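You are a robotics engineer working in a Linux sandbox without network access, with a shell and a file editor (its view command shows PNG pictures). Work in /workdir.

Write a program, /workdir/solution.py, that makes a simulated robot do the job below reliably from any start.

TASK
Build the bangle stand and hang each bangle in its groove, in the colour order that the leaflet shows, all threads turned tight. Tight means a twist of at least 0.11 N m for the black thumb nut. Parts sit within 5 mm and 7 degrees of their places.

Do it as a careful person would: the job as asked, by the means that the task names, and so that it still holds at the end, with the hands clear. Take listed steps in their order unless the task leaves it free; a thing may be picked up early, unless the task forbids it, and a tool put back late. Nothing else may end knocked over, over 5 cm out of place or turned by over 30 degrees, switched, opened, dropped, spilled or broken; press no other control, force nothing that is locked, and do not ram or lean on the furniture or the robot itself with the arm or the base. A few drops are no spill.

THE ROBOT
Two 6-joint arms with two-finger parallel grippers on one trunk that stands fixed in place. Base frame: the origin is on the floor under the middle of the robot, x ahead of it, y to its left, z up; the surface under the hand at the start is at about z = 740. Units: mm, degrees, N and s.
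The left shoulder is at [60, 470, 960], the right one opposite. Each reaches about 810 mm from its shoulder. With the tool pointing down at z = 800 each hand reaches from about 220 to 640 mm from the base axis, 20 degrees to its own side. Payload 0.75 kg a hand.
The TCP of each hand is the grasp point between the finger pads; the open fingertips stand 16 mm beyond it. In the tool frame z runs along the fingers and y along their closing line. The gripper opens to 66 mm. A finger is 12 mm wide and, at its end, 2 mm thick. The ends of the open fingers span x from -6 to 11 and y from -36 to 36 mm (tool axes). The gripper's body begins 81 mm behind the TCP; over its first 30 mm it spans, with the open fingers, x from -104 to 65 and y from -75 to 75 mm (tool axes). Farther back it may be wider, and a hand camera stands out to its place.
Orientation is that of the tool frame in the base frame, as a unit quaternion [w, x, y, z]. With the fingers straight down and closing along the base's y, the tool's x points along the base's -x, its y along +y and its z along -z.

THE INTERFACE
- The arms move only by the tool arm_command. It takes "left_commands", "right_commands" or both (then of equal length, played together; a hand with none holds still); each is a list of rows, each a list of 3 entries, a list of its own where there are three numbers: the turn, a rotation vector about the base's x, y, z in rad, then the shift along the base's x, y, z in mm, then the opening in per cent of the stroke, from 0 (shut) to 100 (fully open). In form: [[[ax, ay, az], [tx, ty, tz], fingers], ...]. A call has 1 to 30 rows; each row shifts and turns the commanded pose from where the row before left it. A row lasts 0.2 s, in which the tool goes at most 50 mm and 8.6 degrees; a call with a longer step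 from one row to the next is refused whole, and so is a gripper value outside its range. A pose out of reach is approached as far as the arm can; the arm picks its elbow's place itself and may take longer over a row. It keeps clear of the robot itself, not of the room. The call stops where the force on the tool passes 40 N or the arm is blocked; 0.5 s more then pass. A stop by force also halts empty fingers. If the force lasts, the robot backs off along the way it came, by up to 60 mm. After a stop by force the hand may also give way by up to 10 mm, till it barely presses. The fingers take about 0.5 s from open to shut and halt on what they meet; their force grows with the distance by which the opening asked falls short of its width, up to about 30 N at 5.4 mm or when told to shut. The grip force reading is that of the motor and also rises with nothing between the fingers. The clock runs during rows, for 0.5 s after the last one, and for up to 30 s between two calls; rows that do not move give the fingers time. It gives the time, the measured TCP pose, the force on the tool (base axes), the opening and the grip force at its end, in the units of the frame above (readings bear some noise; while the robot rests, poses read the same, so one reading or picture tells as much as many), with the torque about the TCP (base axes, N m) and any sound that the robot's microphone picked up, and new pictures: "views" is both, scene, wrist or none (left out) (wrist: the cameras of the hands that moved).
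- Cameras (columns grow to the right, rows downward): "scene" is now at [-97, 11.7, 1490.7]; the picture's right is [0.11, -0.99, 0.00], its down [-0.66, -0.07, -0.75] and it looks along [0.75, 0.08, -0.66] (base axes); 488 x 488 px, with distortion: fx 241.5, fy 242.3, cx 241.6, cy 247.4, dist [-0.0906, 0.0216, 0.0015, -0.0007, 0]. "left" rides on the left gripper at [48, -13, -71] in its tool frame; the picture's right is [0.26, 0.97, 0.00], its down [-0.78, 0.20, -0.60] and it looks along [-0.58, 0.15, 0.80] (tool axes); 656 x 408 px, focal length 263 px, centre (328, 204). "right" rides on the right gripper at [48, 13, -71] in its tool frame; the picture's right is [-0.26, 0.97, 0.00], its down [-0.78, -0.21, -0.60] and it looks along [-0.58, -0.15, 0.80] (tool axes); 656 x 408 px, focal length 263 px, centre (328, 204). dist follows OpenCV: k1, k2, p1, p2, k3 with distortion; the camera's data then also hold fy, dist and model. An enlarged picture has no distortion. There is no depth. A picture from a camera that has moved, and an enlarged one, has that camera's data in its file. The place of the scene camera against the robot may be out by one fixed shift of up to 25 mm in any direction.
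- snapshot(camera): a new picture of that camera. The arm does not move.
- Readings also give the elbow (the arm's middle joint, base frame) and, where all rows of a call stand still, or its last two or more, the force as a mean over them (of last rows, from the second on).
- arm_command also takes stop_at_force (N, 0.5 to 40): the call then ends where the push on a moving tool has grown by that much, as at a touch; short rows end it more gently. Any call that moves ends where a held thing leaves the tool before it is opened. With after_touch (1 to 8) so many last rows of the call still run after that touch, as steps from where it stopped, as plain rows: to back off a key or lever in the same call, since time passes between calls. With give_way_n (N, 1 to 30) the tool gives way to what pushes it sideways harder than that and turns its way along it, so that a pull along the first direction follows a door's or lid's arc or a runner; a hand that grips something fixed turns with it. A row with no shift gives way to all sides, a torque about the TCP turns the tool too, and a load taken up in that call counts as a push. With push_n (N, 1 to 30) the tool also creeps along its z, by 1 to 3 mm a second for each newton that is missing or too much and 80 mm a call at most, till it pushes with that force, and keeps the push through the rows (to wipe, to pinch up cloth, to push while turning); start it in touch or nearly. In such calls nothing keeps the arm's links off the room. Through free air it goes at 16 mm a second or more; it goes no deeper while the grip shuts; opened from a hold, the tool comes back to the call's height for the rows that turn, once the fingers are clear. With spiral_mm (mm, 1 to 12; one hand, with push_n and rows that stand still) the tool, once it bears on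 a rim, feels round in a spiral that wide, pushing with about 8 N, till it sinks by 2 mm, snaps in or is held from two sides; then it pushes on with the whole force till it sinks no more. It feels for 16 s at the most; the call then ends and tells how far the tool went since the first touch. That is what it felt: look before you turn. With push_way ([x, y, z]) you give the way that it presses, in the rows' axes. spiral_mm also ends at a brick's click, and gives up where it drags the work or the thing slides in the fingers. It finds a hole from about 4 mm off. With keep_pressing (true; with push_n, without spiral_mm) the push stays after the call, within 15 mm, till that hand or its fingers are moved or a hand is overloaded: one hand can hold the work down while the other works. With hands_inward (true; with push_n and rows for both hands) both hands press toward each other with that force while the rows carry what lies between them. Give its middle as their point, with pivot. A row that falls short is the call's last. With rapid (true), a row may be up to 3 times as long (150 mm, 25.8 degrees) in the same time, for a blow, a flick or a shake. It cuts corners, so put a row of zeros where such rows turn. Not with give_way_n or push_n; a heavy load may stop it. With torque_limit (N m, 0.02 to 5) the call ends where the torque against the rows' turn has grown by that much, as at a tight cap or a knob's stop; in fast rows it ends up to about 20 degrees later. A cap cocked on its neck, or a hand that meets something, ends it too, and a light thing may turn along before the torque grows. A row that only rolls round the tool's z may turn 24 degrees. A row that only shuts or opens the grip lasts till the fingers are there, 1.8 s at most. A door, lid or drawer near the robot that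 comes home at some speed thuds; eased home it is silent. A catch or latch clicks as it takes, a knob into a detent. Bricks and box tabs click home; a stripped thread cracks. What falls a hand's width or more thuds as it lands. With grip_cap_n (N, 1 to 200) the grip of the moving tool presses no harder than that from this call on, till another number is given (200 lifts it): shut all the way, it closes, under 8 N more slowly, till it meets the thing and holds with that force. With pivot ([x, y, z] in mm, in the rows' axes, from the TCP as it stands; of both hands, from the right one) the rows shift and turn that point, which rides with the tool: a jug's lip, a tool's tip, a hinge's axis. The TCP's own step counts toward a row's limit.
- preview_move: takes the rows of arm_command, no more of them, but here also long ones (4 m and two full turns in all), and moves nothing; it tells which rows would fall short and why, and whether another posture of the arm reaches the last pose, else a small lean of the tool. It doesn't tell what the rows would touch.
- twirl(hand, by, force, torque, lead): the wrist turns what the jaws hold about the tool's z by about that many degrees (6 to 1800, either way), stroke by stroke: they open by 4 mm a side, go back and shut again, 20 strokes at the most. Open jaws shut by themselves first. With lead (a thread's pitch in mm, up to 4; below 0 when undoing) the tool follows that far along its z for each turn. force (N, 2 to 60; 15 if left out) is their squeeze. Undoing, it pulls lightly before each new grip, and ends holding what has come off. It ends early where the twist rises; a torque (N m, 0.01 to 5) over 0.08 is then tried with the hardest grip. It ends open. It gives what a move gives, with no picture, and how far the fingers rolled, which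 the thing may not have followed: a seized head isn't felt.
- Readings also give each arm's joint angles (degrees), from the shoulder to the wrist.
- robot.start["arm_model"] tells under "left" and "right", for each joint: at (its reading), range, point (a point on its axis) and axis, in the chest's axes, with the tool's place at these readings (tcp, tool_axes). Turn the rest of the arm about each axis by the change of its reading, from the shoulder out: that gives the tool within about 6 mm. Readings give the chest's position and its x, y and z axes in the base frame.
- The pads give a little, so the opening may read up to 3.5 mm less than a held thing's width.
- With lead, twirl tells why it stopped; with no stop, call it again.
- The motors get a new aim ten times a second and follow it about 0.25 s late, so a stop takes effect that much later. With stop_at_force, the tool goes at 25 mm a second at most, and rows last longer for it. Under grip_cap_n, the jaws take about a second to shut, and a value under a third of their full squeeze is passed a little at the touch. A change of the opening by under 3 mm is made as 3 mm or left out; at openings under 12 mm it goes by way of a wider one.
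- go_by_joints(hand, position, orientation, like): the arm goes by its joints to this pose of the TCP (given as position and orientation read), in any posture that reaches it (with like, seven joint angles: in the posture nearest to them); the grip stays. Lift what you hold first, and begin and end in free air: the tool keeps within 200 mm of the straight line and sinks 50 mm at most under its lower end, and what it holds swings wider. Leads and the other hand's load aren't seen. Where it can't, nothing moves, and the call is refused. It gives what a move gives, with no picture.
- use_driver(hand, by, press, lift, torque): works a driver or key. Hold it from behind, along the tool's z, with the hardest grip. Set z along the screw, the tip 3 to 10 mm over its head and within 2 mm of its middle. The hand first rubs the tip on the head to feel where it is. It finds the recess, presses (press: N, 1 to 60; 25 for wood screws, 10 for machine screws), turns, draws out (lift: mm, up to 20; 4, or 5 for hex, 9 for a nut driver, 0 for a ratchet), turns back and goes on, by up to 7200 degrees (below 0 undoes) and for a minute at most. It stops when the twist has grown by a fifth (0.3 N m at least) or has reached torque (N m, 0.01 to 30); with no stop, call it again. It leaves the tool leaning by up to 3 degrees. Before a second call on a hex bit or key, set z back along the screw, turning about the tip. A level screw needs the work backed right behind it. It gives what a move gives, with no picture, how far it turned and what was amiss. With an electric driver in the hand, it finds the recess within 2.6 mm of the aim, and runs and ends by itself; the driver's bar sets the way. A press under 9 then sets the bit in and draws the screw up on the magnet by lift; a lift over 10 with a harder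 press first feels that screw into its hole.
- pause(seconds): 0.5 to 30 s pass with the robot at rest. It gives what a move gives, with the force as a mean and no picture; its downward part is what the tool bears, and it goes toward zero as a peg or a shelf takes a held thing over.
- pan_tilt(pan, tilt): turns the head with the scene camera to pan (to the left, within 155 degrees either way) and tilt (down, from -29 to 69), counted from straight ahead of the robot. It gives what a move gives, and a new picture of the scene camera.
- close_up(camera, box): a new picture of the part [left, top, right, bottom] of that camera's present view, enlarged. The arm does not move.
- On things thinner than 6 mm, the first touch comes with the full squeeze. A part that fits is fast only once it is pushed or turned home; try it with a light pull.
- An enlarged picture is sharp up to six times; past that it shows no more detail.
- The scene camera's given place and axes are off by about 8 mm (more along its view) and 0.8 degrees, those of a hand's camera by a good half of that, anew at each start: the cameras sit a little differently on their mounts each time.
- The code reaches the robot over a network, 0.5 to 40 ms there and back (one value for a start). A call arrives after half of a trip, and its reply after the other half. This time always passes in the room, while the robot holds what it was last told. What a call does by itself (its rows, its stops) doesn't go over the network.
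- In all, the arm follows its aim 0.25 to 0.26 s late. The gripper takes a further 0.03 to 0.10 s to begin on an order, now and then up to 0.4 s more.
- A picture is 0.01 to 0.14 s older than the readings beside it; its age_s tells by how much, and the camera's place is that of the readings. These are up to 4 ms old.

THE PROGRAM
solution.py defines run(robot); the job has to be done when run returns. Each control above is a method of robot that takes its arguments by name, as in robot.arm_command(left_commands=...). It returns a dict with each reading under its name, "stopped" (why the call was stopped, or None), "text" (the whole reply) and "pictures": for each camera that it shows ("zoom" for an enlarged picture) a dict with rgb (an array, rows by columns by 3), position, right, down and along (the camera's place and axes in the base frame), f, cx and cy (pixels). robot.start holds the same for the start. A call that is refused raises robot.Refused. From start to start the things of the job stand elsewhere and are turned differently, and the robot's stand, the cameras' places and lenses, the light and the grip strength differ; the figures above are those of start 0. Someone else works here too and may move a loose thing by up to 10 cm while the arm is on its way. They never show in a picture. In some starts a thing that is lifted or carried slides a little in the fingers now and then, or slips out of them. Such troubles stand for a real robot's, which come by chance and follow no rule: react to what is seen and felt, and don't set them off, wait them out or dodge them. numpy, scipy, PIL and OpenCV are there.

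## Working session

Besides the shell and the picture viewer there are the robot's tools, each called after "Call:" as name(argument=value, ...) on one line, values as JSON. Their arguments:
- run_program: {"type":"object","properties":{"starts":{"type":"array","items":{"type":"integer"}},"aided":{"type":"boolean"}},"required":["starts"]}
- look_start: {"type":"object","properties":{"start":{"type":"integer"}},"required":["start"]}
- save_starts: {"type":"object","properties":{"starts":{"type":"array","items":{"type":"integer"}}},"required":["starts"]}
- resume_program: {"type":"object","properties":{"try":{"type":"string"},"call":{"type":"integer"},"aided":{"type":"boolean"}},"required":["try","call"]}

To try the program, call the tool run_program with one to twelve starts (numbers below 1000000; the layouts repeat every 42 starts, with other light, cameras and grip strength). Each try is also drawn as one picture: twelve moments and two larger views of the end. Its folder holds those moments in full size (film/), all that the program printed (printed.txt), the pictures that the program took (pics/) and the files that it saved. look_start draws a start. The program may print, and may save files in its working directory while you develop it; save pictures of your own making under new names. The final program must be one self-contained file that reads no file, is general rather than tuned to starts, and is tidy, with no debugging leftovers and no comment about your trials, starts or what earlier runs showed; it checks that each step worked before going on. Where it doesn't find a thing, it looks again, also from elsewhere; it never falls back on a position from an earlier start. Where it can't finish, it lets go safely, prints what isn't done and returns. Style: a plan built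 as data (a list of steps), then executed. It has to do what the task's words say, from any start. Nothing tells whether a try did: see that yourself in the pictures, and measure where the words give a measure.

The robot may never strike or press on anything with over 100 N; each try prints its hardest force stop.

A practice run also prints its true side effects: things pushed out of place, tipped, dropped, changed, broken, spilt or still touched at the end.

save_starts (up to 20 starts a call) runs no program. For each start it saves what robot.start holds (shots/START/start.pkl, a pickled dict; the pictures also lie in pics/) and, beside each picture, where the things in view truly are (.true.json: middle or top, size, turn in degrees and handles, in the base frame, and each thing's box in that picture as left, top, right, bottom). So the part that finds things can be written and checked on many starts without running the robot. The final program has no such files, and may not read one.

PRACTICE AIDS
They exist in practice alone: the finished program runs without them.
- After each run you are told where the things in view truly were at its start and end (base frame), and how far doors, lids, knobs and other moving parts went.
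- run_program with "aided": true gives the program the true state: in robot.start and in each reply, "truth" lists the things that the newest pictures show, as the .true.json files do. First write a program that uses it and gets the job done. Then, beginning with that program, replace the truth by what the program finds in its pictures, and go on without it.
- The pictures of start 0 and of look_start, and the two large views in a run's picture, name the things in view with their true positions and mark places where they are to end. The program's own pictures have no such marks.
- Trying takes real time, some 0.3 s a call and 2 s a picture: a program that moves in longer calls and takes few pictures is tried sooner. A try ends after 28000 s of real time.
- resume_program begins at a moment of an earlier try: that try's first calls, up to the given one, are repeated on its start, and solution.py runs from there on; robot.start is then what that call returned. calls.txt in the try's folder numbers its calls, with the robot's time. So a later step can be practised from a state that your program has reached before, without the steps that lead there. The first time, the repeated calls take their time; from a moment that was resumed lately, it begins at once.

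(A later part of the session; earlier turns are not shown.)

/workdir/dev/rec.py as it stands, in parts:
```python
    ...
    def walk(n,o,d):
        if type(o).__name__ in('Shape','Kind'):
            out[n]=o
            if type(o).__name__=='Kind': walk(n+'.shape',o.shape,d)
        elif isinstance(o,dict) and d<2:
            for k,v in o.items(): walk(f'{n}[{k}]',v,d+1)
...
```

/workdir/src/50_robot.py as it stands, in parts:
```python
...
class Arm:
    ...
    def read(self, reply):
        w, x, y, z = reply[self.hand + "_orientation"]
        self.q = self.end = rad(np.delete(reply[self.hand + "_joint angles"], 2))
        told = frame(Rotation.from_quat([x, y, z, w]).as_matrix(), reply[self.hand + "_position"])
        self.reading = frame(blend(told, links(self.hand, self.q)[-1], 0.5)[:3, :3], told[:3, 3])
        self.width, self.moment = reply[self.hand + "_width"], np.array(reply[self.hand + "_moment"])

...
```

```bash
cd /workdir/dev; (TR=1 /tmp/py t_mock.py 3 > /tmp/mock3.txt 2>&1 &) ; cd ..; cat src/10_geometry.py src/20_kinematics.py src/25_solids.py
```

```text
"""Builds the bangle stand and hangs the bangles, by sight, with two soft arms."""

from collections import namedtuple
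from contextlib import suppress
from functools import cached_property, lru_cache
from itertools import chain, combinations, islice, product, takewhile

import cv2
import numpy as np
from scipy import ndimage
from scipy.linalg import block_diag
from scipy.optimize import linear_sum_assignment
from scipy.spatial.transform import Rotation

# ---------------------------------------------------------------- geometry

EX, EY, EZ = np.eye(3)
IDENTITY = np.eye(4)
rad, deg, norm = np.radians, np.degrees, np.linalg.norm


class Trouble(Exception):
    """A step did not work out."""


class Stopped(Trouble):
    """The robot has ended a move early."""


def rot(vector):
    return Rotation.from_rotvec(vector).as_matrix()


def rotvec(matrix):
    return Rotation.from_matrix(matrix[:3, :3]).as_rotvec()


def frame(turn=None, place=None):
    out = IDENTITY.copy()
    if turn is not None:
        out[:3, :3] = turn
    if place is not None:
        out[:3, 3] = place
    return out


def spin(axis, angle):
    """The matrix that turns about a coordinate axis (0, 1 or 2)."""
    out, i, j = IDENTITY[:3, :3].copy(), (axis + 1) % 3, (axis + 2) % 3
    out[i, i] = out[j, j] = np.cos(angle)
    out[j, i] = np.sin(angle)
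    out[i, j] = -out[j, i]
    return out


def shift(x=0.0, y=0.0, z=0.0):
    return frame(None, [x, y, z])


def turned(x=0.0, y=0.0, z=0.0):
    return frame(spin(2, rad(z)) @ spin(1, rad(y)) @ spin(0, rad(x)))


def level(place, yaw=0.0):
    return frame(spin(2, rad(yaw)), place)


def tool_pose(place, yaw=0.0, tilt=0.0):
    """Fingers down, camera facing yaw, the fingers then swung that way by tilt."""
    return frame(spin(2, rad(yaw)) @ spin(1, np.pi - rad(tilt)), place)


def inv(pose):
    return frame(pose[:3, :3].T, -pose[:3, :3].T @ pose[:3, 3])


def put(pose, points):
    return np.asarray(points, float) @ pose[:3, :3].T + pose[:3, 3]


def unit(vectors):
    vectors = np.asarray(vectors, float)
    return vectors / np.maximum(norm(vectors, axis=-1, keepdims=True), 1e-12)


def yaw_of(vector):
    return deg(np.arctan2(vector[1], vector[0]))


def heading(yaw):
    return np.array([np.cos(rad(yaw)), np.sin(rad(yaw)), 0.0])


def wrap(angle):
    return (angle + 180) % 360 - 180


def angle_between(a, b):
    return deg(np.arccos(np.clip(unit(a) @ unit(b), -1, 1)))


def turn_about(point, vector):
    turn = rot(vector)
    return frame(turn, point - turn @ point)


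def twist(motion, point):
    """A rigid motion as its rotation vector and the shift of one point."""
    return np.r_[rotvec(motion), put(motion, point) - point]


def apart(a, b):
    """How far two poses are from each other, in mm and in degrees."""
    return norm(a[:3, 3] - b[:3, 3]), deg(norm(rotvec(a @ inv(b))))


def near(a, b, distance, angle):
    return (np.less(apart(a, b), (distance, angle))).all()


def blend(a, b, share):
    return frame(rot(share * rotvec(b @ inv(a))) @ a[:3, :3], a[:3, 3] + share * (b[:3, 3] - a[:3, 3]))


def spread(turn, move, axes=IDENTITY):
    """The covariance of a twist, from deviations in degrees and mm along the axes of a frame."""
    deviations = np.r_[rad(np.broadcast_to(turn, 3)), np.broadcast_to(move, 3)]
    root = np.kron(np.eye(2), axes[:3, :3]) * deviations
    return root @ root.T


def first(item):
    return item[0]
# -------------------------------------------------------------- kinematics

SIDE = {"left": -1.0, "right": 1.0}
SHOULDER = {"left": np.array([60.0, 470.0, 960.0]), "right": np.array([60.0, -470.0, 960.0])}
ELBOW, FOREARM, HAND = np.array([59.6, 0.0, 300.0]), 300.0, 199.7
JOINT_RANGE = rad([[-173, 173], [-100, 68], [19, 165], [-173, 173], [8, 122], [-173, 173]])
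LINK_MASSES = [(1, 0.8, [20, 0, 210]), (2, 0.32, [0, 0, 105]), (3, 0.41, [0, 0, 50]),
               (4, 0.12, [0, 0, 45]), (5, 0.75, [-8, 0, 0])]

# Errors of an arm: joint zeros, base shift, base tilt, link lengths, sag per N m, camera mount.
ERROR_SD = np.r_[rad([1.5, 1.5, 2, 3, 2, 3]), [15, 15, 8], rad([0.8, 0.8]), [4, 4, 2],
                 rad([0.05, 0.15, 0.3, 0.4, 0.2]), rad([0.4, 0.4, 0.4]), [3, 3, 5]]
NO_ERROR = np.zeros(len(ERROR_SD))


def links(hand, q, error=NO_ERROR):
    """The frames of the six joints and of the tool."""
    side = SIDE[hand]
    steps = [(2, side, [0, 0, 0]), (1, 1, [0, 0, 0]), (1, 1, ELBOW + error[11] * EZ),
             (2, side, [0, 0, 200 + error[12]]), (1, 1, [0, 0, 100]), (2, side, [0, 0, 104.7 + error[13]])]
    pose = frame(spin(0, error[9]) @ spin(1, error[10]), SHOULDER[hand] + error[6:9])
    out = []
    for angle, (axis, sign, offset) in zip(q, steps):
        pose = pose @ frame(spin(axis, sign * angle), offset)
        out.append(pose)
    return out + [pose @ shift(z=95)]


def joint_axes(hand, frames):
    side = SIDE[hand]
    axes = [f[:3, i] * s for f, i, s in zip(frames, [2, 1, 1, 2, 1, 2], [side, 1, 1, side, 1, side])]
    return np.array(axes), np.array([f[:3, 3] for f in frames[:6]])


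def gravity_torque(hand, q):
    frames = links(hand, q)
    axes, points = joint_axes(hand, frames)
    torque = np.zeros(6)
    for link, mass, centre in LINK_MASSES:
        arms = put(frames[link], centre) - points[:link + 1]
        torque[:link + 1] += (axes[:link + 1] * np.cross(arms, -9.81e-3 * mass * EZ)).sum(1)
    return torque


def true_links(hand, q, error):
    return links(hand, q + error[:6] + np.r_[0, error[14:19]] * gravity_torque(hand, q), error)


def solve_joints(hand, pose):
    """Joint angles, elbow up, for a tool pose as the motors read it; None if it is too far."""
    side, upper = SIDE[hand], norm(ELBOW)
    wrist = pose[:3, 3] - HAND * pose[:3, 2] - SHOULDER[hand]
    cosine = (wrist @ wrist - upper ** 2 - FOREARM ** 2) / (2 * upper * FOREARM)
    if abs(cosine) >= 1:
        return None
    bend, kink = np.arccos(cosine), np.arctan2(ELBOW[0], ELBOW[2])
    waist = np.arctan2(wrist[1], wrist[0])
    shoulder = (np.arctan2(norm(wrist[:2]), wrist[2]) - kink
                - np.arctan2(FOREARM * np.sin(bend), upper + FOREARM * cosine))
    rest = (spin(2, waist) @ spin(1, shoulder + bend + kink)).T @ pose[:3, :3]
    return np.array([side * waist, shoulder, bend + kink, side * np.arctan2(rest[1, 2], rest[0, 2]),
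                     np.arccos(np.clip(rest[2, 2], -1, 1)), side * np.arctan2(rest[2, 1], -rest[2, 0])])




# ------------------------------------------------------------------ solids

# How an edge looks: the outline of a material, a crease in it, or the lip of a dark hole.
OUTLINE, CREASE, LIP = range(3)
GRAIN = 7.0      # the spacing of the surface points by which clearance is judged


def edge_rows(points, along, outward, kind):
    count = len(points)
    return np.c_[points, np.broadcast_to(along, (count, 3)), np.broadcast_to(outward, (count, 3)),
                 np.broadcast_to(kind, count)]


def stations(start, end, step):
    count = max(2, int(norm(np.subtract(end, start)) / step))
    return start + np.subtract(end, start) * ((np.arange(count) + 0.5) / count)[:, None]


def facing_edges(rows, eye):
    """Of rows [point, along, normal, normal], the edges that can be seen, as outlines or creases."""
    sight = unit(eye - rows[:, :3])
    one, two = (sight * rows[:, 6:9]).sum(1), (sight * rows[:, 9:12]).sum(1)
    low, high = np.minimum(one, two), np.maximum(one, two)
    kind = np.where(low > 0.04, CREASE, OUTLINE)
    return edge_rows(rows[:, :3], rows[:, 3:6], rows[:, 6:9] + rows[:, 9:12], kind)[high > 0.04]


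def slab(start, way, limit):
    """The stretch of lines start + t * way for which all their components stay under the limit."""
    way = np.where(np.abs(way) < 1e-9, 1e-9, way)
    t = (limit - start) / way
    return np.where(way < 0, t, 0).max(-1).clip(0), np.where(way > 0, t, 1).min(-1).clip(None, 1)


def convex_mask(pixels, size):
    corners = cv2.convexHull(np.round(np.clip(pixels, -3000, 3000) * 8).astype(np.int32))
    return cv2.fillConvexPoly(np.zeros(size[::-1], np.uint8), corners, 1, shift=3)


class Block:
    """A solid between two level rectangles, each given as (x from, x to, y from, y to, z)."""

    FACES = [(0, 1, 2, 3), (4, 5, 6, 7)] + [(i, (i + 1) % 4, (i + 1) % 4 + 4, i + 4) for i in range(4)]

    def __init__(self, bottom, top, step=3.0, open_ends=()):
        self.step, self.open_ends = step, open_ends
        self.corners = np.array([[r[i], r[j], r[4]] for r in (bottom, top)
                                 for i, j in ((0, 2), (1, 2), (1, 3), (0, 3))], float)
        self.quads = quads = self.corners[np.array(self.FACES)]
        normals = unit(np.cross(quads[:, 2] - quads[:, 0], quads[:, 3] - quads[:, 1]))
        self.normals = normals * np.sign(((quads.mean(1) - self.corners.mean(0)) * normals).sum(1))[:, None]
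        self.limits = (self.normals * quads[:, 0]).sum(1)

    @cached_property
    def rows(self):
        rows = []
        for a, b in combinations(range(6), 2):
            ends = self.corners[sorted(set(self.FACES[a]) & set(self.FACES[b]))]
            if len(ends) and a not in self.open_ends:
                points = stations(*ends, self.step)
                rows.append(np.c_[points, np.tile(np.r_[unit(ends[1] - ends[0]), self.normals[a], self.normals[b]],
                                                  (len(points), 1))])
        return np.vstack(rows)

    @cached_property
    def points(self):
        """Points on the faces; on broad faces, only along their sides."""
        faces = []
        for a, b, c, d in self.quads:
            counts = [int(norm(side) / GRAIN) + 2 for side in (b - a, d - a)]
            grid = np.linspace(np.linspace(a, b, counts[0]), np.linspace(d, c, counts[0]), counts[1])
            faces += [grid[[0, -1]], grid[:, [0, -1]]] if min(counts) > 12 else [grid]
        return np.unique(np.vstack([face.reshape(-1, 3) for face in faces]).round(1), axis=0)

    def edges(self, eye):
        return facing_edges(self.rows, eye)

    def hides(self, points, ends, grow=-0.15):
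        enter, leave = slab(points @ self.normals.T, (ends - points) @ self.normals.T, self.limits + grow)
        return leave > enter

    def gap(self, points):
        return (self.normals @ points.T - self.limits[:, None]).max(0)

    def mask(self, project, size):
        return convex_mask(project(self.corners), size)


def box(length, width, low, high, step=3.0, x=0.0, y=0.0, open_ends=()):
    sides = (x - length / 2, x + length / 2, y - width / 2, y + width / 2)
    return Block(sides + (low,), sides + (high,), step, open_ends)


class Tube:
    """A cylinder along one coordinate axis, with or without a bore. rims tells which ends show as edges."""

    def __init__(self, radius, low, high, bore=0.0, axis=2, step=3.0, rims=(-1, 1)):
        self.radius, self.low, self.high, self.bore, self.step = radius, low, high, bore, step
        self.axis, self.index = np.eye(3)[axis], axis
        out = self.spokes(step)
        self.rows = np.vstack([np.zeros((0, 12))] + [
            np.c_[r * out + z * self.axis, np.cross(self.axis, out), sign * out, np.tile(end * self.axis, (len(out), 1))]
            for r, sign in ((radius, 1), (bore, -1)) for z, end in ((low, -1), (high, 1)) if r and end in rims])
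        self.corners = np.vstack([radius * out + z * self.axis for z in (low, high)])
        self.points = np.vstack([r * self.spokes(GRAIN) + z * self.axis for r in (radius, bore or radius / 2)
                                 for z in np.linspace(low, high, int((high - low) / GRAIN) + 2 if r == radius else 2)])

    def spokes(self, step):
        angles = np.linspace(0, 2 * np.pi, max(12, int(2 * np.pi * self.radius / step)), endpoint=False)
        return np.roll(np.c_[0 * angles, np.cos(angles), np.sin(angles)], self.index, 1)

    def flat(self, vectors):
        return vectors * (1 - self.axis)

    def edges(self, eye):
        rows, toward = [facing_edges(self.rows, eye)], self.flat(eye)
        if norm(toward) > 1.05 * self.radius:
            line = stations(self.low * self.axis, self.high * self.axis, self.step)
            for side in (-1, 1):
                out = spin(self.index, side * np.arccos(self.radius / norm(toward))) @ unit(toward)
                rows.append(edge_rows(line + self.radius * out, self.axis, out, OUTLINE))
        rows = np.vstack(rows)
        return rows[~self.hides(rows[:, :3], eye)] if self.bore else rows

    def hides(self, points, ends, grow=-0.15):
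        both, way = np.array([self.axis, -self.axis]).T, ends - points
        enter, leave = slab(points @ both, way @ both, np.array([self.high, -self.low]) + grow)
        start, way = self.flat(points), self.flat(way)
        square = np.maximum((way ** 2).sum(-1), 1e-9)
        middle = -(start * way).sum(-1) / square
        nearest = norm(start + middle[..., None] * way, axis=-1)
        outer, inner = (np.sqrt(np.maximum(r ** 2 - nearest ** 2, 0) / square)
                        for r in (self.radius + grow, max(self.bore - grow, 0) * (self.bore > 0)))
        enter, leave = np.maximum(enter, middle - outer), np.minimum(leave, middle + outer)
        return (leave > enter) & ((enter < middle - inner) | (leave > middle + inner))

    def gap(self, points):
        along, out = points @ self.axis, norm(self.flat(points), axis=-1)
        return np.max([along - self.high, self.low - along, out - self.radius,
                       self.bore - out if self.bore else out - self.radius], axis=0)

    def mask(self, project, size):
        mask = convex_mask(project(self.corners), size)
        if self.bore:
            front, back = (convex_mask(project(self.bore * self.spokes(self.step) + z * self.axis), size)
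                           for z in (self.low, self.high))
            mask &= 1 - (front & back)
        return mask


def hole_lips(centre, width, step=3.0):
    rows = []
    for (along, across), side in product(((EX, EY), (EY, EX)), (-1, 1)):
        middle = np.array(centre) + side * across * width / 2
        rows.append(edge_rows(stations(middle - 0.4 * width * along, middle + 0.4 * width * along, step),
                              along, -side * across, LIP))
    return np.vstack(rows)


# Solids of one material. hue is the colour direction in which it stands out, if it has one;
# marks gives further edges for a place of the eye; stroke is the width of the dark print on it;
# rim is a looser test of its material, for the pixels just inside an edge.
Skin = namedtuple("Skin", "solids material hue marks stroke rim", defaults=(None, None, 0.0, None))


class Shape:
    """A body made of skins. hull is a plainer form of it, by which it hides and touches other things."""

    def __init__(self, *skins, hull=None):
        self.skins = skins
        self.solids = [solid for skin in skins for solid in skin.solids] or hull
        self.hull = hull or self.solids
        self.corners = np.vstack([solid.corners for solid in self.hull])
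        self.middle = (self.corners.min(0) + self.corners.max(0)) / 2
        self.radius = norm(self.corners - self.middle, axis=1).max()

    @cached_property
    def points(self):
        return np.vstack([solid.points for solid in self.solids])

    def edges(self, skin, eye):
        """The edges of one skin that the body itself does not hide."""
        groups = [solid.edges(eye) for solid in skin.solids]
        rows = np.vstack(groups)
        points, keep = rows[:, :3] + 0.4 * unit(eye - rows[:, :3]), np.ones(len(rows), bool)
        for solid in self.solids:
            own = np.repeat([solid is owner for owner in skin.solids], [len(group) for group in groups])
            keep &= own | ~solid.hides(points, eye)
        return np.vstack([rows[keep]] + ([skin.marks(eye)] if skin.marks else []))

    def hides(self, points, ends, grow=-0.15):
        return np.any([solid.hides(points, ends, grow) for solid in self.hull], axis=0)

    def gap(self, points):
        return min(solid.gap(points).min() for solid in self.hull)


def mask_of(solids, pose, project, size):
    return np.bitwise_or.reduce([solid.mask(lambda points: project(put(pose, points)), size) for solid in solids])
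```

```bash
cd /workdir; cat src/30_vision.py src/57_sliding.py
```

```text
# ------------------------------------------------------------------ vision

EXACT = spread(1e-3, 1e-2)
WOOD_HUE, DARK_HUE = np.array([1.0, 0.0, -1.0]), np.full(3, -0.5)


def camera_pose(picture):
    u, _, vt = np.linalg.svd(np.array([picture["right"], picture["down"], picture["along"]]).T)
    return frame(u @ vt, picture["position"])


def white_point(rgb):
    pixels = rgb[::4, ::4].reshape(-1, 3).astype(float)
    light = pixels.mean(1)
    plain = (light > 90) & (pixels.max(1) < 250) & (np.ptp(pixels, axis=1) < 0.25 * light)
    return np.median(pixels[plain] / light[plain, None], axis=0) if plain.sum() > 100 else np.ones(3)


def sample(image, pixels):
    grid = pixels.reshape(pixels.shape[0], -1, 2).astype(np.float32)
    out = cv2.remap(image, grid[..., 0], grid[..., 1], cv2.INTER_LINEAR, borderMode=cv2.BORDER_REPLICATE)
    return out.reshape(pixels.shape[:-1] + image.shape[2:])


def plane_points(pose, half, step):
    """A grid on the x-y plane of a frame, with its rows along y."""
    x, y = np.meshgrid(*(np.arange(-int(h / step), int(h / step) + 1) * step for h in np.broadcast_to(half, 2)))
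    return put(pose, np.stack([x, y, 0 * x], -1))


class View:
    """A picture without distortion, white balanced. slack is the covariance of its camera's pose."""

    def __init__(self, picture, pose, white):
        self.pose, self.f, self.slack = pose, picture["f"], EXACT
        self.centre = np.array([picture["cx"], picture["cy"]]) - 0.5
        self.image = cv2.GaussianBlur((picture["rgb"] / white).astype(np.float32), (0, 0), 0.7)
        self.size = np.array(self.image.shape[1::-1])
        self.blind, self.cleaned = np.zeros(self.image.shape[:2], np.uint8), {0: self.image}

    @property
    def eye(self):
        return self.pose[:3, 3]

    def without_print(self, radius):
        """The picture with thin dark strokes wiped out."""
        if radius not in self.cleaned:
            self.cleaned[radius] = cv2.morphologyEx(self.image, cv2.MORPH_CLOSE, np.ones((2 * radius + 1,) * 2))
        return self.cleaned[radius]

    def depth(self, points):
        return (np.asarray(points) - self.eye) @ self.pose[:3, 2]

    def project(self, points):
        local = put(inv(self.pose), points)
        return self.centre + self.f * local[..., :2] / np.maximum(local[..., 2:], 1e-3)

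    def rays(self, pixels):
        flat = (np.asarray(pixels, float) - self.centre) / self.f
        return np.concatenate([flat, np.ones(flat.shape[:-1] + (1,))], -1) @ self.pose[:3, :3].T

    def onto(self, points, height):
        """Where the lines of sight through these points cross a level plane."""
        rays = points - self.eye
        return self.eye + rays * (height - self.eye[2]) / np.minimum(rays[..., 2:], -1)

    def shows(self, pixels, margin=3):
        inside = ((pixels >= margin) & (pixels <= self.size - 1 - margin)).all(-1)
        index = np.clip(np.round(pixels), 0, self.size - 1).astype(int)
        return inside & (self.blind[index[..., 1], index[..., 0]] == 0)

    def cover(self, shape, pose, grow):
        """Mark as blind what a shape hides."""
        ray = put(pose, shape.middle) - self.eye
        span = np.arcsin(min(1.0, shape.radius / norm(ray))) + np.arctan(norm(self.size) / 2 / self.f)
        if angle_between(ray, self.rays(self.size / 2)) > deg(span) + 5:
            return
        columns, rows = np.meshgrid(np.arange(1.5, self.size[0], 4), np.arange(1.5, self.size[1], 4))
        ends = put(inv(pose), self.eye + 3000 * self.rays(np.stack([columns, rows], -1)))
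        hidden = shape.hides(ends, put(inv(pose), self.eye), grow).astype(np.uint8)
        self.blind |= cv2.resize(hidden, tuple(self.size), interpolation=cv2.INTER_NEAREST)

    def plan(self, pose, half, step):
        """The picture as it falls on the x-y plane of a frame, and where it is valid."""
        pixels = self.project(plane_points(pose, half, step))
        return sample(self.image, pixels), self.shows(pixels)

    def overlaps(self, shape, pose, other, place):
        """Whether two shapes may overlap in this view."""
        rays = [put(pose, shape.middle) - self.eye, put(place, other.middle) - self.eye]
        spans = [np.arcsin(min(1.0, body.radius / norm(ray))) for body, ray in zip((shape, other), rays)]
        return angle_between(*rays) < deg(sum(spans))


def edge_peaks(view, skin, points, along, outward, kind, reach):
    """For each model edge point, the picture edge found along its normal within reach pixels."""
    pixel = view.project(points)
    tangent = unit(view.project(points + 0.1 * along) - pixel)
    normal = tangent[:, ::-1] * [-1, 1]
    normal *= np.where(((view.project(points + 0.1 * outward) - pixel) * normal).sum(1) < 0, -1, 1)[:, None]
    step = 0.5 if reach <= 6 else 1.0
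    offsets = np.arange(-reach - 4, reach + 4.01, step)
    grid = (pixel[:, None, None] + offsets[None, :, None, None] * normal[:, None, None]
            + np.array([-1.5, 0, 1.5])[None, None, :, None] * tangent[:, None, None])
    colour = sample(view.without_print(round(skin.stroke * view.f / view.depth(points[0]) / 2)), grid).mean(2)

    def beside(values, pixels):
        return np.roll(values, -int(pixels / step), axis=1)

    drop = beside(colour, -1) - beside(colour, 1)
    inner, outer, matter = beside(colour, -3), beside(colour, 3), (skin.rim or skin.material)(colour)
    own, other = beside(matter, -3), beside(matter, 3)
    if skin.hue is None:
        outline, differs = 0.5 * norm(drop, axis=-1), ~other | (norm(outer - inner, axis=-1) > 30)
    else:
        outline, differs = drop @ skin.hue, outer @ skin.hue < inner @ skin.hue - 0.4 * np.abs(inner @ skin.hue)
    kind = kind[:, None]
    strength = np.choose(kind, [outline, 0.5 * np.abs(drop.mean(-1)), 0.5 * drop.mean(-1)])
    creased = (own | other) & (np.abs(offsets) < 3) if skin.hue is None else own & other
    fits = np.choose(kind, [own & differs, creased, own & (outer.mean(-1) < 0.75 * inner.mean(-1))])
    peak = (strength >= beside(strength, step)) & (strength > beside(strength, -step)) & (strength > 3)
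    score = np.where(peak & fits & (np.abs(offsets) <= reach),
                     np.minimum(strength, 25) * np.exp(-0.5 * (offsets / reach) ** 2), 0)
    row, best = np.arange(len(points)), score.argmax(1)
    before, here, after = (strength[row, best + i] for i in (-1, 0, 1))
    fine = np.clip(0.5 * (before - after) / np.minimum(before - 2 * here + after, -1e-6), -1, 1)
    found = pixel + (offsets[best] + step * fine)[:, None] * normal
    return found, normal, (score[row, best] > 0) & view.shows(found)


def visible_edges(shape, skin, pose, view, others, margin):
    rows = shape.edges(skin, put(inv(pose), view.eye))
    points = put(pose, rows[:, :3])
    end_on = np.abs((unit(points - view.eye) @ pose[:3, :3] * rows[:, 3:6]).sum(1)) > 0.97
    keep = (view.depth(points) > 20) & view.shows(view.project(points), -margin) & ~end_on
    rows, points = rows[keep], points[keep]
    keep, sight = np.ones(len(rows), bool), unit(points - view.eye)
    for other, place in others:
        if view.overlaps(shape, pose, other, place):
            back = inv(place)
            keep &= ~other.hides(put(back, points - 2 * sight), put(back, view.eye), 0.7)
            if other.skins and other.skins[0].material is skin.material:
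                for solid in other.skins[0].solids:
                    before = solid.hides(put(back, points), put(back, points + 600 * sight))
                    rows[before & (rows[:, 9] == OUTLINE), 9] = CREASE
    return rows[keep]


class Guess:
    """A shape at a supposed pose. doubt is the covariance of its twist about a point.

    After a match, share tells how much of its visible outline was found, and count at how many edge points.
    """

    def __init__(self, shape, pose, doubt, about=None, nudge=IDENTITY):
        self.shape, self.start, self.doubt, self.motion = shape, pose, doubt, nudge
        self.about = pose[:3, 3] if about is None else about
        self.share, self.count, self.info = 0.0, 0, None

    @property
    def pose(self):
        return self.motion @ self.start

    def fit(self, views, others=(), reaches=(12, 6, 3, 2)):
        match([self], views, others, reaches)
        return self


def best_fit(guesses, enough):
    """The first guess that has this share of its outline, else the best of all; the first one wins a near tie."""
    tried = []
    for guess in guesses:
        if guess.share >= enough:
            return guess
        tried.append(guess)
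    return max(tried, key=lambda guess: guess.share ** 2 * guess.count * (1.1 if guess is tried[0] else 1))


def traces(guesses, view, drift, others, reach):
    """The picture edges near those of the guessed shapes; reach is in units of at least a pixel and half a mm."""
    for number, guess in enumerate(guesses):
        pose = drift @ guess.pose
        grain = np.clip(view.f / max(view.depth(put(pose, guess.shape.middle)), 50) / 2, 1, 3)
        pixels = max(3, round(reach * grain))
        around = [(shape, drift @ place)
                  for shape, place in list(others) + [(g.shape, g.pose) for g in guesses if g is not guess]]
        for skin in guess.shape.skins:
            rows = visible_edges(guess.shape, skin, pose, view, around, pixels - 6)
            if len(rows):
                turn, kind = pose[:3, :3].T, rows[:, 9].astype(int)
                found, normal, good = edge_peaks(view, skin, put(pose, rows[:, :3]), rows[:, 3:6] @ turn,
                                                 rows[:, 6:9] @ turn, kind, pixels)
                yield number, rows[good, :3], kind[good], found[good], normal[good] / grain, ((kind == OUTLINE).sum(), len(kind))


def match(guesses, views, others=(), reaches=(12, 6, 3, 2)):
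    """Move the guesses, and the views within their slack, till the shapes' edges lie on those in the pictures.

    others are (shape, pose) pairs that may be in the way. Returns, for each view, the motion that takes true
    places to where that view shows them.
    """
    drifts = [Guess(None, IDENTITY, view.slack, guesses[0].about) for view in views]
    unknowns = guesses + drifts
    prior = block_diag(*[np.linalg.inv(unknown.doubt) for unknown in unknowns])
    for reach in reaches:
        seen = [(index, view, trace) for index, (view, drift) in enumerate(zip(views, drifts), len(guesses))
                for trace in traces(guesses, view, drift.motion, others, reach)]
        for step in range(5):
            scale, tally = max(0.5, 0.5 * reach * 0.6 ** step), np.zeros((len(guesses), 4), int)
            centres = [put(unknown.motion, unknown.about) for unknown in unknowns]
            info = np.zeros_like(prior)
            push = -prior @ np.concatenate([twist(unknown.motion, unknown.about) for unknown in unknowns])
            for index, view, (number, points, kind, found, normal, totals) in seen:
                points = put(unknowns[index].motion @ guesses[number].pose, points)
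                local = put(inv(view.pose), points)
                miss = ((found - view.project(points)) * normal).sum(1)
                slope = np.c_[normal, -(normal * local[:, :2]).sum(1) / local[:, 2]] * view.f / local[:, 2:]
                slope = slope @ view.pose[:3, :3].T
                slope = np.hstack([np.c_[np.cross(points - centres[i], slope), slope] for i in (number, index)])
                weight = np.where(kind == LIP, 0.3, 1) / (1 + (miss / scale) ** 2) ** 2 / max(1, scale) ** 2
                used = np.r_[6 * number:6 * number + 6, 6 * index:6 * index + 6]
                info[np.ix_(used, used)] += slope.T @ (slope * weight[:, None])
                push[used] += slope.T @ (weight * miss)
                close = np.abs(miss) < 1.5
                tally[number] += close.sum(), (close & (kind == OUTLINE)).sum(), *totals
            changes = np.linalg.solve(info + prior, push).reshape(-1, 6)
            for unknown, centre, change in zip(unknowns, centres, changes):
                unknown.motion = frame(None, change[3:]) @ turn_about(centre, change[:3]) @ unknown.motion
    for number, (guess, (count, hits, outlines, edges)) in enumerate(zip(guesses, tally)):
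        guess.count, guess.share = count, max(hits / max(outlines, 12), count / max(edges, 12))
        guess.info = info[6 * number:6 * number + 6, 6 * number:6 * number + 6]
    return [drift.motion for drift in drifts]


def slide_onto(shape, pose, view, reach):
    """The pose swung about the camera so that the shape covers most of its material, within reach pixels."""
    shrink, skin = max(1.0, reach / 20), shape.skins[0]
    size = (view.size / shrink).astype(int)
    mask = mask_of(skin.solids, pose, lambda points: view.project(points) / shrink, size)
    template = 2.0 * mask - cv2.dilate(mask, np.ones((11, 11), np.uint8))
    score = np.where(skin.material(view.image), 1.0, np.where(view.image.mean(-1) > 60, -1.0, 0)) * (view.blind == 0)
    pad = int(reach / shrink)
    score = np.pad(cv2.resize(score, tuple(size), interpolation=cv2.INTER_AREA), pad)
    fits = cv2.matchTemplate(score.astype(np.float32), template.astype(np.float32), cv2.TM_CCORR)
    fits *= 1 - 0.03 * (np.mgrid[-1:1:fits.shape[0] * 1j, -1:1:fits.shape[1] * 1j] ** 2).sum(0)
    moved = (np.array(cv2.minMaxLoc(fits)[3]) - pad) * shrink
    middle = np.argwhere(mask).mean(0)[::-1] * shrink if mask.any() else view.centre
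    return turn_about(view.eye, np.cross(unit(view.rays(middle)), unit(view.rays(middle + moved)))) @ pose


def evidence(view, skin, others, distance):
    """A map of a skin's material: 1 where it shows, 0 where it does not, between where known things may hide it."""
    shown, hidden = skin.material(view.image) & (view.blind == 0), view.blind > 0
    grey, size = view.image.mean(-1), int(min(36 * view.f / distance, 250))
    if skin.material is is_black:     # it has to stand out from the shadows
        shown &= grey < 0.48 * cv2.blur(cv2.morphologyEx(grey, cv2.MORPH_CLOSE, np.ones((size, size))), (size, size))
    if skin.material is is_white:     # on a white table, only its lit half stands out
        shown &= grey > 1.08 * cv2.morphologyEx(grey, cv2.MORPH_OPEN, np.ones((size // 2, size // 2)))
    for shape, pose in others:
        if shape.skins and view.depth(put(pose, shape.corners)).min() > 20:
            hidden |= mask_of(shape.solids, pose, view.project, view.size) > 0
            for theirs in shape.skins:
                if theirs.material is skin.material:
                    shown &= cv2.dilate(mask_of(theirs.solids, pose, view.project, view.size), np.ones((5, 5))) == 0
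    return np.where(shown, 1.8 if skin.material is is_white else 1.0, 0.4 * hidden).astype(np.float32)


def templates(shape, pose, view, centre, step):
    """For each skin, its picture on the level plane through centre, less a band around the whole shape."""
    half = int(np.abs(view.onto(put(pose, shape.corners), centre[2]) - centre).max().clip(0, 300) / step) + 7
    masks = [mask_of(skin.solids, pose, lambda points: (view.onto(points, centre[2]) - centre)[:, :2] / step + half,
                     [2 * half + 1] * 2) for skin in shape.skins]
    whole = np.bitwise_or.reduce(masks)
    band = cv2.dilate(whole, cv2.getStructuringElement(cv2.MORPH_ELLIPSE, (9, 9))) - whole
    insides = [mask * (np.sum(masks, axis=0) == 1) for mask in masks]
    areas = np.array([max(inside.sum(), 1) for inside in insides], float)
    return [(np.sqrt(area) / np.sqrt(areas).sum() * (inside / area - band / max(band.sum(), 1))).astype(np.float32)
            for inside, area in zip(insides, areas)]


def likeness(view, shape, poses, others=()):
    """For each pose, how much more of the shape's materials shows inside its outline than around it."""
    maps, scores = [evidence(view, skin, others, view.depth(poses[0][:3, 3])) for skin in shape.skins], []
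    for pose in poses:
        centre = put(pose, shape.middle)
        patterns = templates(shape, pose, view, centre, 1.0)
        pixels = view.project(plane_points(level(centre), len(patterns[0]) // 2, 1.0))
        scores.append(sum((sample(image, pixels) * pattern).sum() for image, pattern in zip(maps, patterns)))
    return np.array(scores)


def darkness(view, shape, pose, shifts):
    """For each shift of a shape, how much darker the picture is in its hole than around it; None if it shows none."""
    marks = shape.skins[0].marks
    lips = put(pose, marks(put(inv(pose), view.eye))[:, :3]) if marks else []
    if not len(lips):
        return None
    rings = (shifts[:, None] + lips.mean(0) + size * (lips - lips.mean(0)) for size in (0.5, 1.8))
    inside, around = (sample(view.image, view.project(ring)).mean(-1) for ring in rings)
    return 1 - np.minimum(np.median(inside, axis=1) / np.maximum(np.percentile(around, 20, axis=1), 1), 1)


def hollowness(view, shape, pose):
    """Above zero if the picture is dark where the shape has a hole, and below if it is not."""
    dark = darkness(view, shape, pose, np.zeros((1, 3)))
    return 0.0 if dark is None else dark[0] - 0.2


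def onto_hole(view, shape, pose, reach):
    """The pose shifted on the level, within reach, so that the shape's hole lies on the darkest spot."""
    shifts = plane_points(IDENTITY, reach, 1.0).reshape(-1, 3)
    dark = darkness(view, shape, pose, shifts)
    return pose if dark is None else shift(*shifts[dark.argmax()]) @ pose


def search(view, shape, rests, centre, reach, others=(), count=3):
    """Where a shape may lie on the level through centre and within reach of it: (likeness, pose), best first.

    A rest is a way to lie, as a pose over the support and the turns about the vertical that are worth trying.
    """
    maps = [evidence(view, skin, others, norm(centre - view.eye)) for skin in shape.skins]
    step, peaks = float(np.clip(shape.radius / 20, 1, 2.5)), []
    for rest, yaws in rests:
        middle = put(rest, shape.middle)
        tiles = int(reach * np.ptp(put(rest, shape.corners)[:, 2]) / (9 * norm(centre - view.eye))) + 1
        half = reach / tiles
        border = int(1.5 * shape.radius / step) + 8
        for x, y in product(np.linspace(half - reach, reach - half, tiles), repeat=2):
            spot = centre + [x, y, middle[2]]
            points = plane_points(level(spot), half + border * step, step)
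            pixels, inner = view.project(points), np.s_[border:-border, border:-border]
            plans = [np.where(view.shows(pixels, 0), sample(image, pixels), np.float32(0.4)) for image in maps]
            if max(plan.max() for plan in plans) < 0.9:
                continue
            poses = [level(spot, yaw) @ shift(*-middle) @ rest for yaw in yaws]
            scores = np.array([sum(cv2.filter2D(plan, -1, pattern)[inner] for plan, pattern
                                   in zip(plans, templates(shape, pose, view, spot, step))) for pose in poses])
            best = scores.max(0)
            for row, column in np.argwhere((best > 0.2) & (best == cv2.dilate(best, np.ones((15, 15))))):
                pose = shift(*points[inner][row, column] - spot) @ poses[scores[:, row, column].argmax()]
                peaks.append((float(best[row, column]), pose))
    return sorted(peaks, key=first, reverse=True)[:count]


def find_rectangle(view, material, half, inner, outer, around, reach, step, yaws):
    """How well and where a level rectangle fits near a pose; its material reaches inner mm in from its sides."""
    size = int((norm(half) + outer) / step) + 1
    points = plane_points(around, np.add(reach, size * step), step)
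    pixels, best = view.project(points), (-np.inf, None)
    shown = (material(sample(view.image, pixels)) & view.shows(pixels)).astype(np.float32)
    for yaw in yaws:
        beyond = (np.abs(plane_points(turned(z=-yaw), size * step + 0.1, step)[..., :2]) - half).max(-1)
        inside = (beyond < 0) & (beyond >= -inner)
        band = (beyond < outer) & (beyond >= -inner - outer) & ~inside
        template = (inside / inside.sum() - band / band.sum()).astype(np.float32)
        _, score, _, (column, row) = cv2.minMaxLoc(cv2.matchTemplate(shown, template, cv2.TM_CCORR))
        best = max(best, (score, level(points[row + size, column + size], yaw_of(around[:3, 0]) + yaw)), key=first)
    return best


def find_line(view, around, half, yaws, response):
    """The frame, turned about a pose, along whose y axis a response of the picture is strongest, and that strength."""
    best = (-np.inf, None)
    for yaw in yaws:
        pose = around @ turned(z=yaw)
        colour, valid = view.plan(pose, half, 2.0)
        strength = np.median(response(colour.mean(-1)) * valid, axis=0)[5:-5]
        best = max(best, (strength.max(), pose @ shift(x=2.0 * strength.argmax() + 10 - half[0])), key=first)
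    return best


class TopView:
    """Maps of the table: how high things stand around a spot, and how far the nearest one is."""

    STEP, CORNER, SIZE = 2.0, np.array([100.0, -700.0]), (450, 700)

    def __init__(self, things):
        heights = np.full(self.SIZE[::-1], TABLE, np.float32)
        for shape, pose in things:
            for solid in shape.hull:
                top = put(pose, solid.corners)[:, 2].max()
                heights[(mask_of([solid], pose, self.pixels, self.SIZE) > 0) & (heights < top)] = top
        bare = heights == TABLE
        self.room = self.STEP * (ndimage.distance_transform_edt(bare) - ndimage.distance_transform_edt(~bare))
        self.heights = cv2.dilate(heights, cv2.getStructuringElement(cv2.MORPH_ELLIPSE, (25, 25)))

    def pixels(self, points):
        return (points[..., :2] - self.CORNER) / self.STEP

    def at(self, layer, points):
        index = np.clip(self.pixels(points) + 0.5, 0, np.subtract(self.SIZE, 1)).astype(int)
        return layer[index[..., 1], index[..., 0]]


@lru_cache(maxsize=None)
def ways_to_hold(name):
    """The ways to hold a part that the stand leaves room for, in the foot's frame.

    Each has the cost of its slant, the wrist's two places, and the outline of what comes as low as the robot's deck.
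    """
    kind, stand, ways = KINDS[PLACES[name].part], shift(z=FOOT_TOP), {}
    built = [(KINDS[PLACES[other].part].shape, stand @ on_foot(other)) for other in takewhile(name.__ne__, PLACES)]
    space = Space([(FOOT, stand)] + built)
    for grasp, symmetry in product(kind.grasps, kind.symmetries):
        tools = stand @ on_foot(name) @ np.array([shift(*point) for point in way_in(name)]) @ symmetry @ grasp.pose
        slant, wrists = angle_between(tools[0, :3, 2], -EZ), (tools @ shift(z=-HAND))[:, :3, 3] - FOOT_TOP * EZ
        key = *(wrists[0] / 25).round(), tools[0, 2, 0] > 0
        if grasp.cost == 0 and slant < 62 and key not in ways:
            if min(space.gap(body, tool) - least for tool in tools
                   for body, least in ((PALM["left"], 8), (fingers(grasp.opening), 2))) > 0:
                hand = put(tools[1] @ shift(z=-STANDOFF / 2), HAND_POINTS["right"])
                low = np.vstack([on_foot(name)[:3, 3], hand[hand[:, 2] < DECK[1] + 35]])
                outline = cv2.convexHull(np.float32(low[:, :2]), returnPoints=False).ravel()
                ways[key] = (slant / 35) ** 2, wrists, low[outline]
    return list(ways.values())


class FootMap:
    """The poses that the foot can be slid to, on a grid of x, y and yaw through its present pose."""

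    GRID, HERE, STEP = (35, 41, 65), (26, 20, 32), np.array([10, 10, 7.5])
    STROKE_COST, STROKES = 2.0, 3

    def __init__(self, bench):
        self.bench, self.top, pose = bench, TopView(bench.things(bench.foot)), bench.foot.pose
        self.origin = np.r_[pose[:2, 3], yaw_of(pose[:3, 0])] - self.HERE * self.STEP
        self.cells = np.indices(self.GRID).reshape(3, -1).T
        self.cells = self.cells[self.top.at(self.top.room, self.spots([0, 0, 0]))[:, 0] > FOOT_HALF[1] - 15]
        corners = FOOT.corners[4:]
        rim = np.vstack([np.linspace(a, b, 16, endpoint=False) for a, b in zip(corners, np.roll(corners, 1, 0))])
        room = self.top.at(self.top.room, self.spots(rim)).min(1)
        inset = put(inv(bench.edge), self.spots(corners))[..., 0].min(1)
        steps = np.abs(self.cells - self.HERE).max(1)
        free = ((room >= np.minimum(11, room[steps.argmin()] + 2 * steps - 3))
                & (inset >= min(-12, inset[steps.argmin()] - 1)))
        self.cells, self.room, self.inset = self.cells[free], room[free], inset[free]

    def spots(self, points, chosen=slice(None)):
        """Where points of the foot are, at each of its poses."""
        x, y, yaw = (self.origin + self.cells[chosen] * self.STEP).T[..., None]
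        u, v, w = np.reshape(points, (-1, 3)).T
        cos, sin = np.cos(rad(yaw)), np.sin(rad(yaw))
        return np.stack([x + cos * u - sin * v, y + sin * u + cos * v, FOOT_TOP + w + 0 * x], -1)

    def spread_out(self, values, rest):
        out = np.full(self.GRID, rest)
        out[tuple(self.cells.T)] = values
        return out

    def awkwardness(self):
        """For each pose, how hard it is to build the stand there."""
        cost = (np.maximum(22 - self.room, 0) / 8) ** 2 + (np.maximum(8 - self.inset, 0) / 12) ** 2
        cost += 0.02 * norm(self.cells - self.HERE, axis=1)
        tall = TopView([(shape, pose) for shape, pose in self.bench.fixtures if shape in (RACK, LEAFLET)])
        for name, place in PLACES.items():
            if place.part == "nut":
                wrist = self.spots(on_foot(name)[:3, 3] + (HAND + 25) * EZ)[:, 0]
                reach = np.min([norm(wrist - arm.shoulder, axis=1) for arm in self.bench.arms], axis=0)
                cost += (np.maximum(reach - 560, 0) / 25) ** 2
                continue
            arm = self.bench.arm_near(next(part for part in self.bench.parts if part.name == place.part).seen)
            deck = arm.deck_edge()
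            ways = [slant + reach_cost(arm, self.spots(wrists)).max(1)
                    + (np.maximum(deck + 30 - self.spots(low)[..., 0].min(1), 0) / 5) ** 2
                    for slant, wrists, low in ways_to_hold(name)]
            cost += 0.4 * np.min(ways, axis=0).clip(None, 25)
            point = put(on_foot(name), way_in(name)[1])
            if "bangle" in name and point[2] < 80:
                cost += 0.5 * (np.maximum(60 - tall.at(tall.room, self.spots(point))[:, 0], 0) / 15) ** 2
        return self.spread_out(cost, np.inf)

    def regions(self, arm, grasp):
        """The connected sets of poses in which an arm can hold the foot with a grasp, and those with room to spare."""
        wrist, point, ahead = np.moveaxis(self.spots(put(grasp.pose, [-HAND * EZ, [0, 0, 0], -EX])), 1, 0)
        outward, reach = unit((wrist - arm.shoulder) * [1, 1, 0]), norm(wrist - arm.shoulder, axis=1)
        facing = (unit((ahead - point) * [1, 1, 0]) * outward).sum(1)
        good = (reach < LONGEST_REACH - 14) & (facing > -0.82) & (((wrist - point) * outward).sum(1) < 0.3 * HAND)
        palm = put(grasp.pose, PALM[arm.hand].points)
        palm = self.spots(palm[np.unique((palm / 36).round(), axis=0, return_index=True)[1]], good)
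        good[good] = (palm[..., 2] > self.top.at(self.top.heights, palm) + 8).all(1)
        labels, _ = ndimage.label(self.spread_out(good, False), np.ones((3, 3, 3)))
        return labels, self.spread_out(good & (reach < LONGEST_REACH - 26) & (facing > -0.72) & (self.room > 13), False)

    def strokes(self, gain):
        """The first strokes of the plans that gain at least this much over leaving the foot be, best first."""
        value = self.awkwardness()
        present = value[self.HERE] - gain
        options = [(arm, grasp, *self.regions(arm, grasp)) for arm in self.bench.arms for grasp in self.bench.foot.kind.grasps]
        for _ in range(self.STROKES - 1):
            later = value.copy()
            for _, grasp, labels, roomy in options:
                least = np.full(labels.max() + 1, np.inf)
                np.minimum.at(least, labels[roomy], later[roomy])
                value[roomy] = np.minimum(value[roomy], least[labels[roomy]] + self.STROKE_COST + grasp.cost)
        distance = norm(np.moveaxis(np.indices(self.GRID), 0, -1) - self.HERE, axis=-1)
        plans = []
        for arm, grasp, labels, roomy in options:
            region = (labels == labels[self.HERE]) & (labels > 0)
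            costs = np.where(region & (distance > 1.5), value + 0.01 * distance + 0.3 * ~roomy, np.inf)
            goal = np.unravel_index(costs.argmin(), self.GRID)
            plans.append((costs[goal] + self.STROKE_COST + grasp.cost, arm, grasp, region, goal))
        return [plan[1:] for plan in sorted(plans, key=first) if plan[0] < present]

    def path(self, region, goal):
        """The foot's poses on the way to a goal, keeping away from things."""
        toll = np.where(region, self.spread_out(1 + (np.maximum(30 - self.room, 0) / 8) ** 2, np.inf), np.inf)
        value = np.full(self.GRID, np.inf)
        value[goal] = 0
        for _ in range(sum(self.GRID)):
            value, before = np.minimum(value, ndimage.minimum_filter(value, 3) + toll), value
            if value[self.HERE] < np.inf and (value == before)[value <= value[self.HERE]].all():
                break
        cells = [np.array(self.HERE)]
        while 0 < value[tuple(cells[-1])] < np.inf:
            around = np.clip(cells[-1] + np.indices((3, 3, 3)).reshape(3, -1).T - 1, 0, np.subtract(self.GRID, 1))
            cells.append(around[(value[tuple(around.T)] + 0.1 * norm(around - goal, axis=1)).argmin()])
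        return [level([x, y, FOOT_TOP], yaw) for x, y, yaw in self.origin + np.array(cells[1:]) * self.STEP]
```

```bash
cd /workdir; awk 'length>120 {print FILENAME":"FNR": "$0}' src/*.py; cat src/*.py > /tmp/all.py; python - <<'EOF'
import ast,re,collections
s=open('/tmp/all.py').read();t=ast.parse(s)
c=collections.Counter(re.findall(r'[A-Za-z_]\w*',s))
print([k for k,v in c.items() if v==1 and any(isinstance(n,(ast.FunctionDef,ast.ClassDef)) and n.name==k or isinstance(n,ast.Name) and n.id==k and isinstance(n.ctx,ast.Store) or isinstance(n,ast.alias) and n.name==k or isinstance(n,ast.arg) and n.arg==k or isinstance(n,ast.Attribute) and n.attr==k and isinstance(n.ctx,ast.Store) for n in ast.walk(t))])
for f in ast.walk(t):
    if isinstance(f,ast.FunctionDef):
        st={n.id for n in ast.walk(f) if isinstance(n,ast.Name) and isinstance(n.ctx,ast.Store)}|{a.arg for a in f.args.args}
        ld={n.id for n in ast.walk(f) if isinstance(n,ast.Name) and isinstance(n.ctx,ast.Load)}
        if st-ld-{'_','self'}: print(f.name,st-ld-{'_','self'})
EOF
cat /tmp/mock3.txt
```

```text
src/25_solids.py:104:             np.c_[r * out + z * self.axis, np.cross(self.axis, out), sign * out, np.tile(end * self.axis, (len(out), 1))]
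src/30_vision.py:195:                 yield number, rows[good, :3], kind[good], found[good], normal[good] / grain, ((kind == OUTLINE).sum(), len(kind))
src/40_parts.py:124:     shape = Shape(Skin([box(16, 16, 0, shoulder), box(10, 10, shoulder, shoulder + TENON - 1.2, 2.0)], is_wood, WOOD_HUE),
src/40_parts.py:178:     """The frame is the middle of the ring, y along its axis. It is held by its faces; lying flat, across or by its wall."""
src/40_parts.py:184:     leans = [rest(BANGLE_RADIUS * np.cos(rad(x)) + 6 * np.sin(rad(x)), 360, step, x=x) for x, step in ((25, 15), (55, 20))]
src/50_robot.py:173:         guess = best_fit((Guess(shape, start, 2 * prior, view.eye).fit([view], others, reaches) for start in starts), 0.95)
src/55_planning.py:54:     """Joint angles to pass through: none, those of the arm's parking place, then some all over its side of the table."""
src/57_sliding.py:119:         options = [(arm, grasp, *self.regions(arm, grasp)) for arm in self.bench.arms for grasp in self.bench.foot.kind.grasps]
src/60_bench.py:235:         starts = list(starts) + [pose for _, pose in search(view, shape, kind.rests + kind.leans, centre, reach, others)]
src/60_bench.py:248:         return best_with(shift(x, y) @ pose @ flip for flip in [IDENTITY] + kind.flips for x, y in product((-4, 0, 4), repeat=2))
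src/60_bench.py:259:         return part.shape in rolls and part.shape is not max(rolls, key=lambda roll: likeness(view, roll, [pose], others))
src/60_bench.py:265:         for _, rough in search(view, part.shape, part.kind.rests + part.kind.leans, centre, reach, self.things(part), 6):
src/70_skills.py:35:     _, pose = find_line(overview, shift(tray[0, 3] + 240, tray[1, 3] + 40, TABLE), (110, 150), range(-28, 29), dark_line)
src/70_skills.py:55:     _, bench.edge = find_line(overview, shift((left + right)[0, 3] / 2 - 220, 0, TABLE), (80, 300), range(-4, 5), brightening)
src/70_skills.py:156:             if tightness(Space(bench.things(bench.foot)), arm, [tool, tool @ shift(z=-STANDOFF)], grasp.opening) < np.inf:
src/70_skills.py:223:     spots = [spot + bench.ground(spot) * EZ for spot in spots if bench.ground(spot) < FOOT_TOP and spot[1] > WALL_Y + 90]
src/70_skills.py:224:     spots.sort(key=lambda spot: norm((spot - bench.foot.pose[:3, 3])[:2] * [2, 1]) + 0.7 * norm(spot - part.pose[:3, 3]))
src/70_skills.py:307:     """The cheapest way to put a part down in a pose from which it can go to its place; failing that, in another pose."""
src/70_skills.py:496:         tools = np.array([[pinch(nut.pose[:3, 3], yaw, tilt, NUT_DEPTH) @ shift(z=z) for z in (6, -24)] for yaw in yaws])
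src/70_skills.py:504:                 options.append((400 / span + (tilt / 9) ** 2 + 0.3 * costs[runs == run].mean(), arm, tilt, yaws[runs == run]))
src/80_plan.py:53:     print("Not done: " + "; ".join(step.title for step in undone) if undone else "The stand is built and the bangles hang.")
['numpy', 'moment']
```

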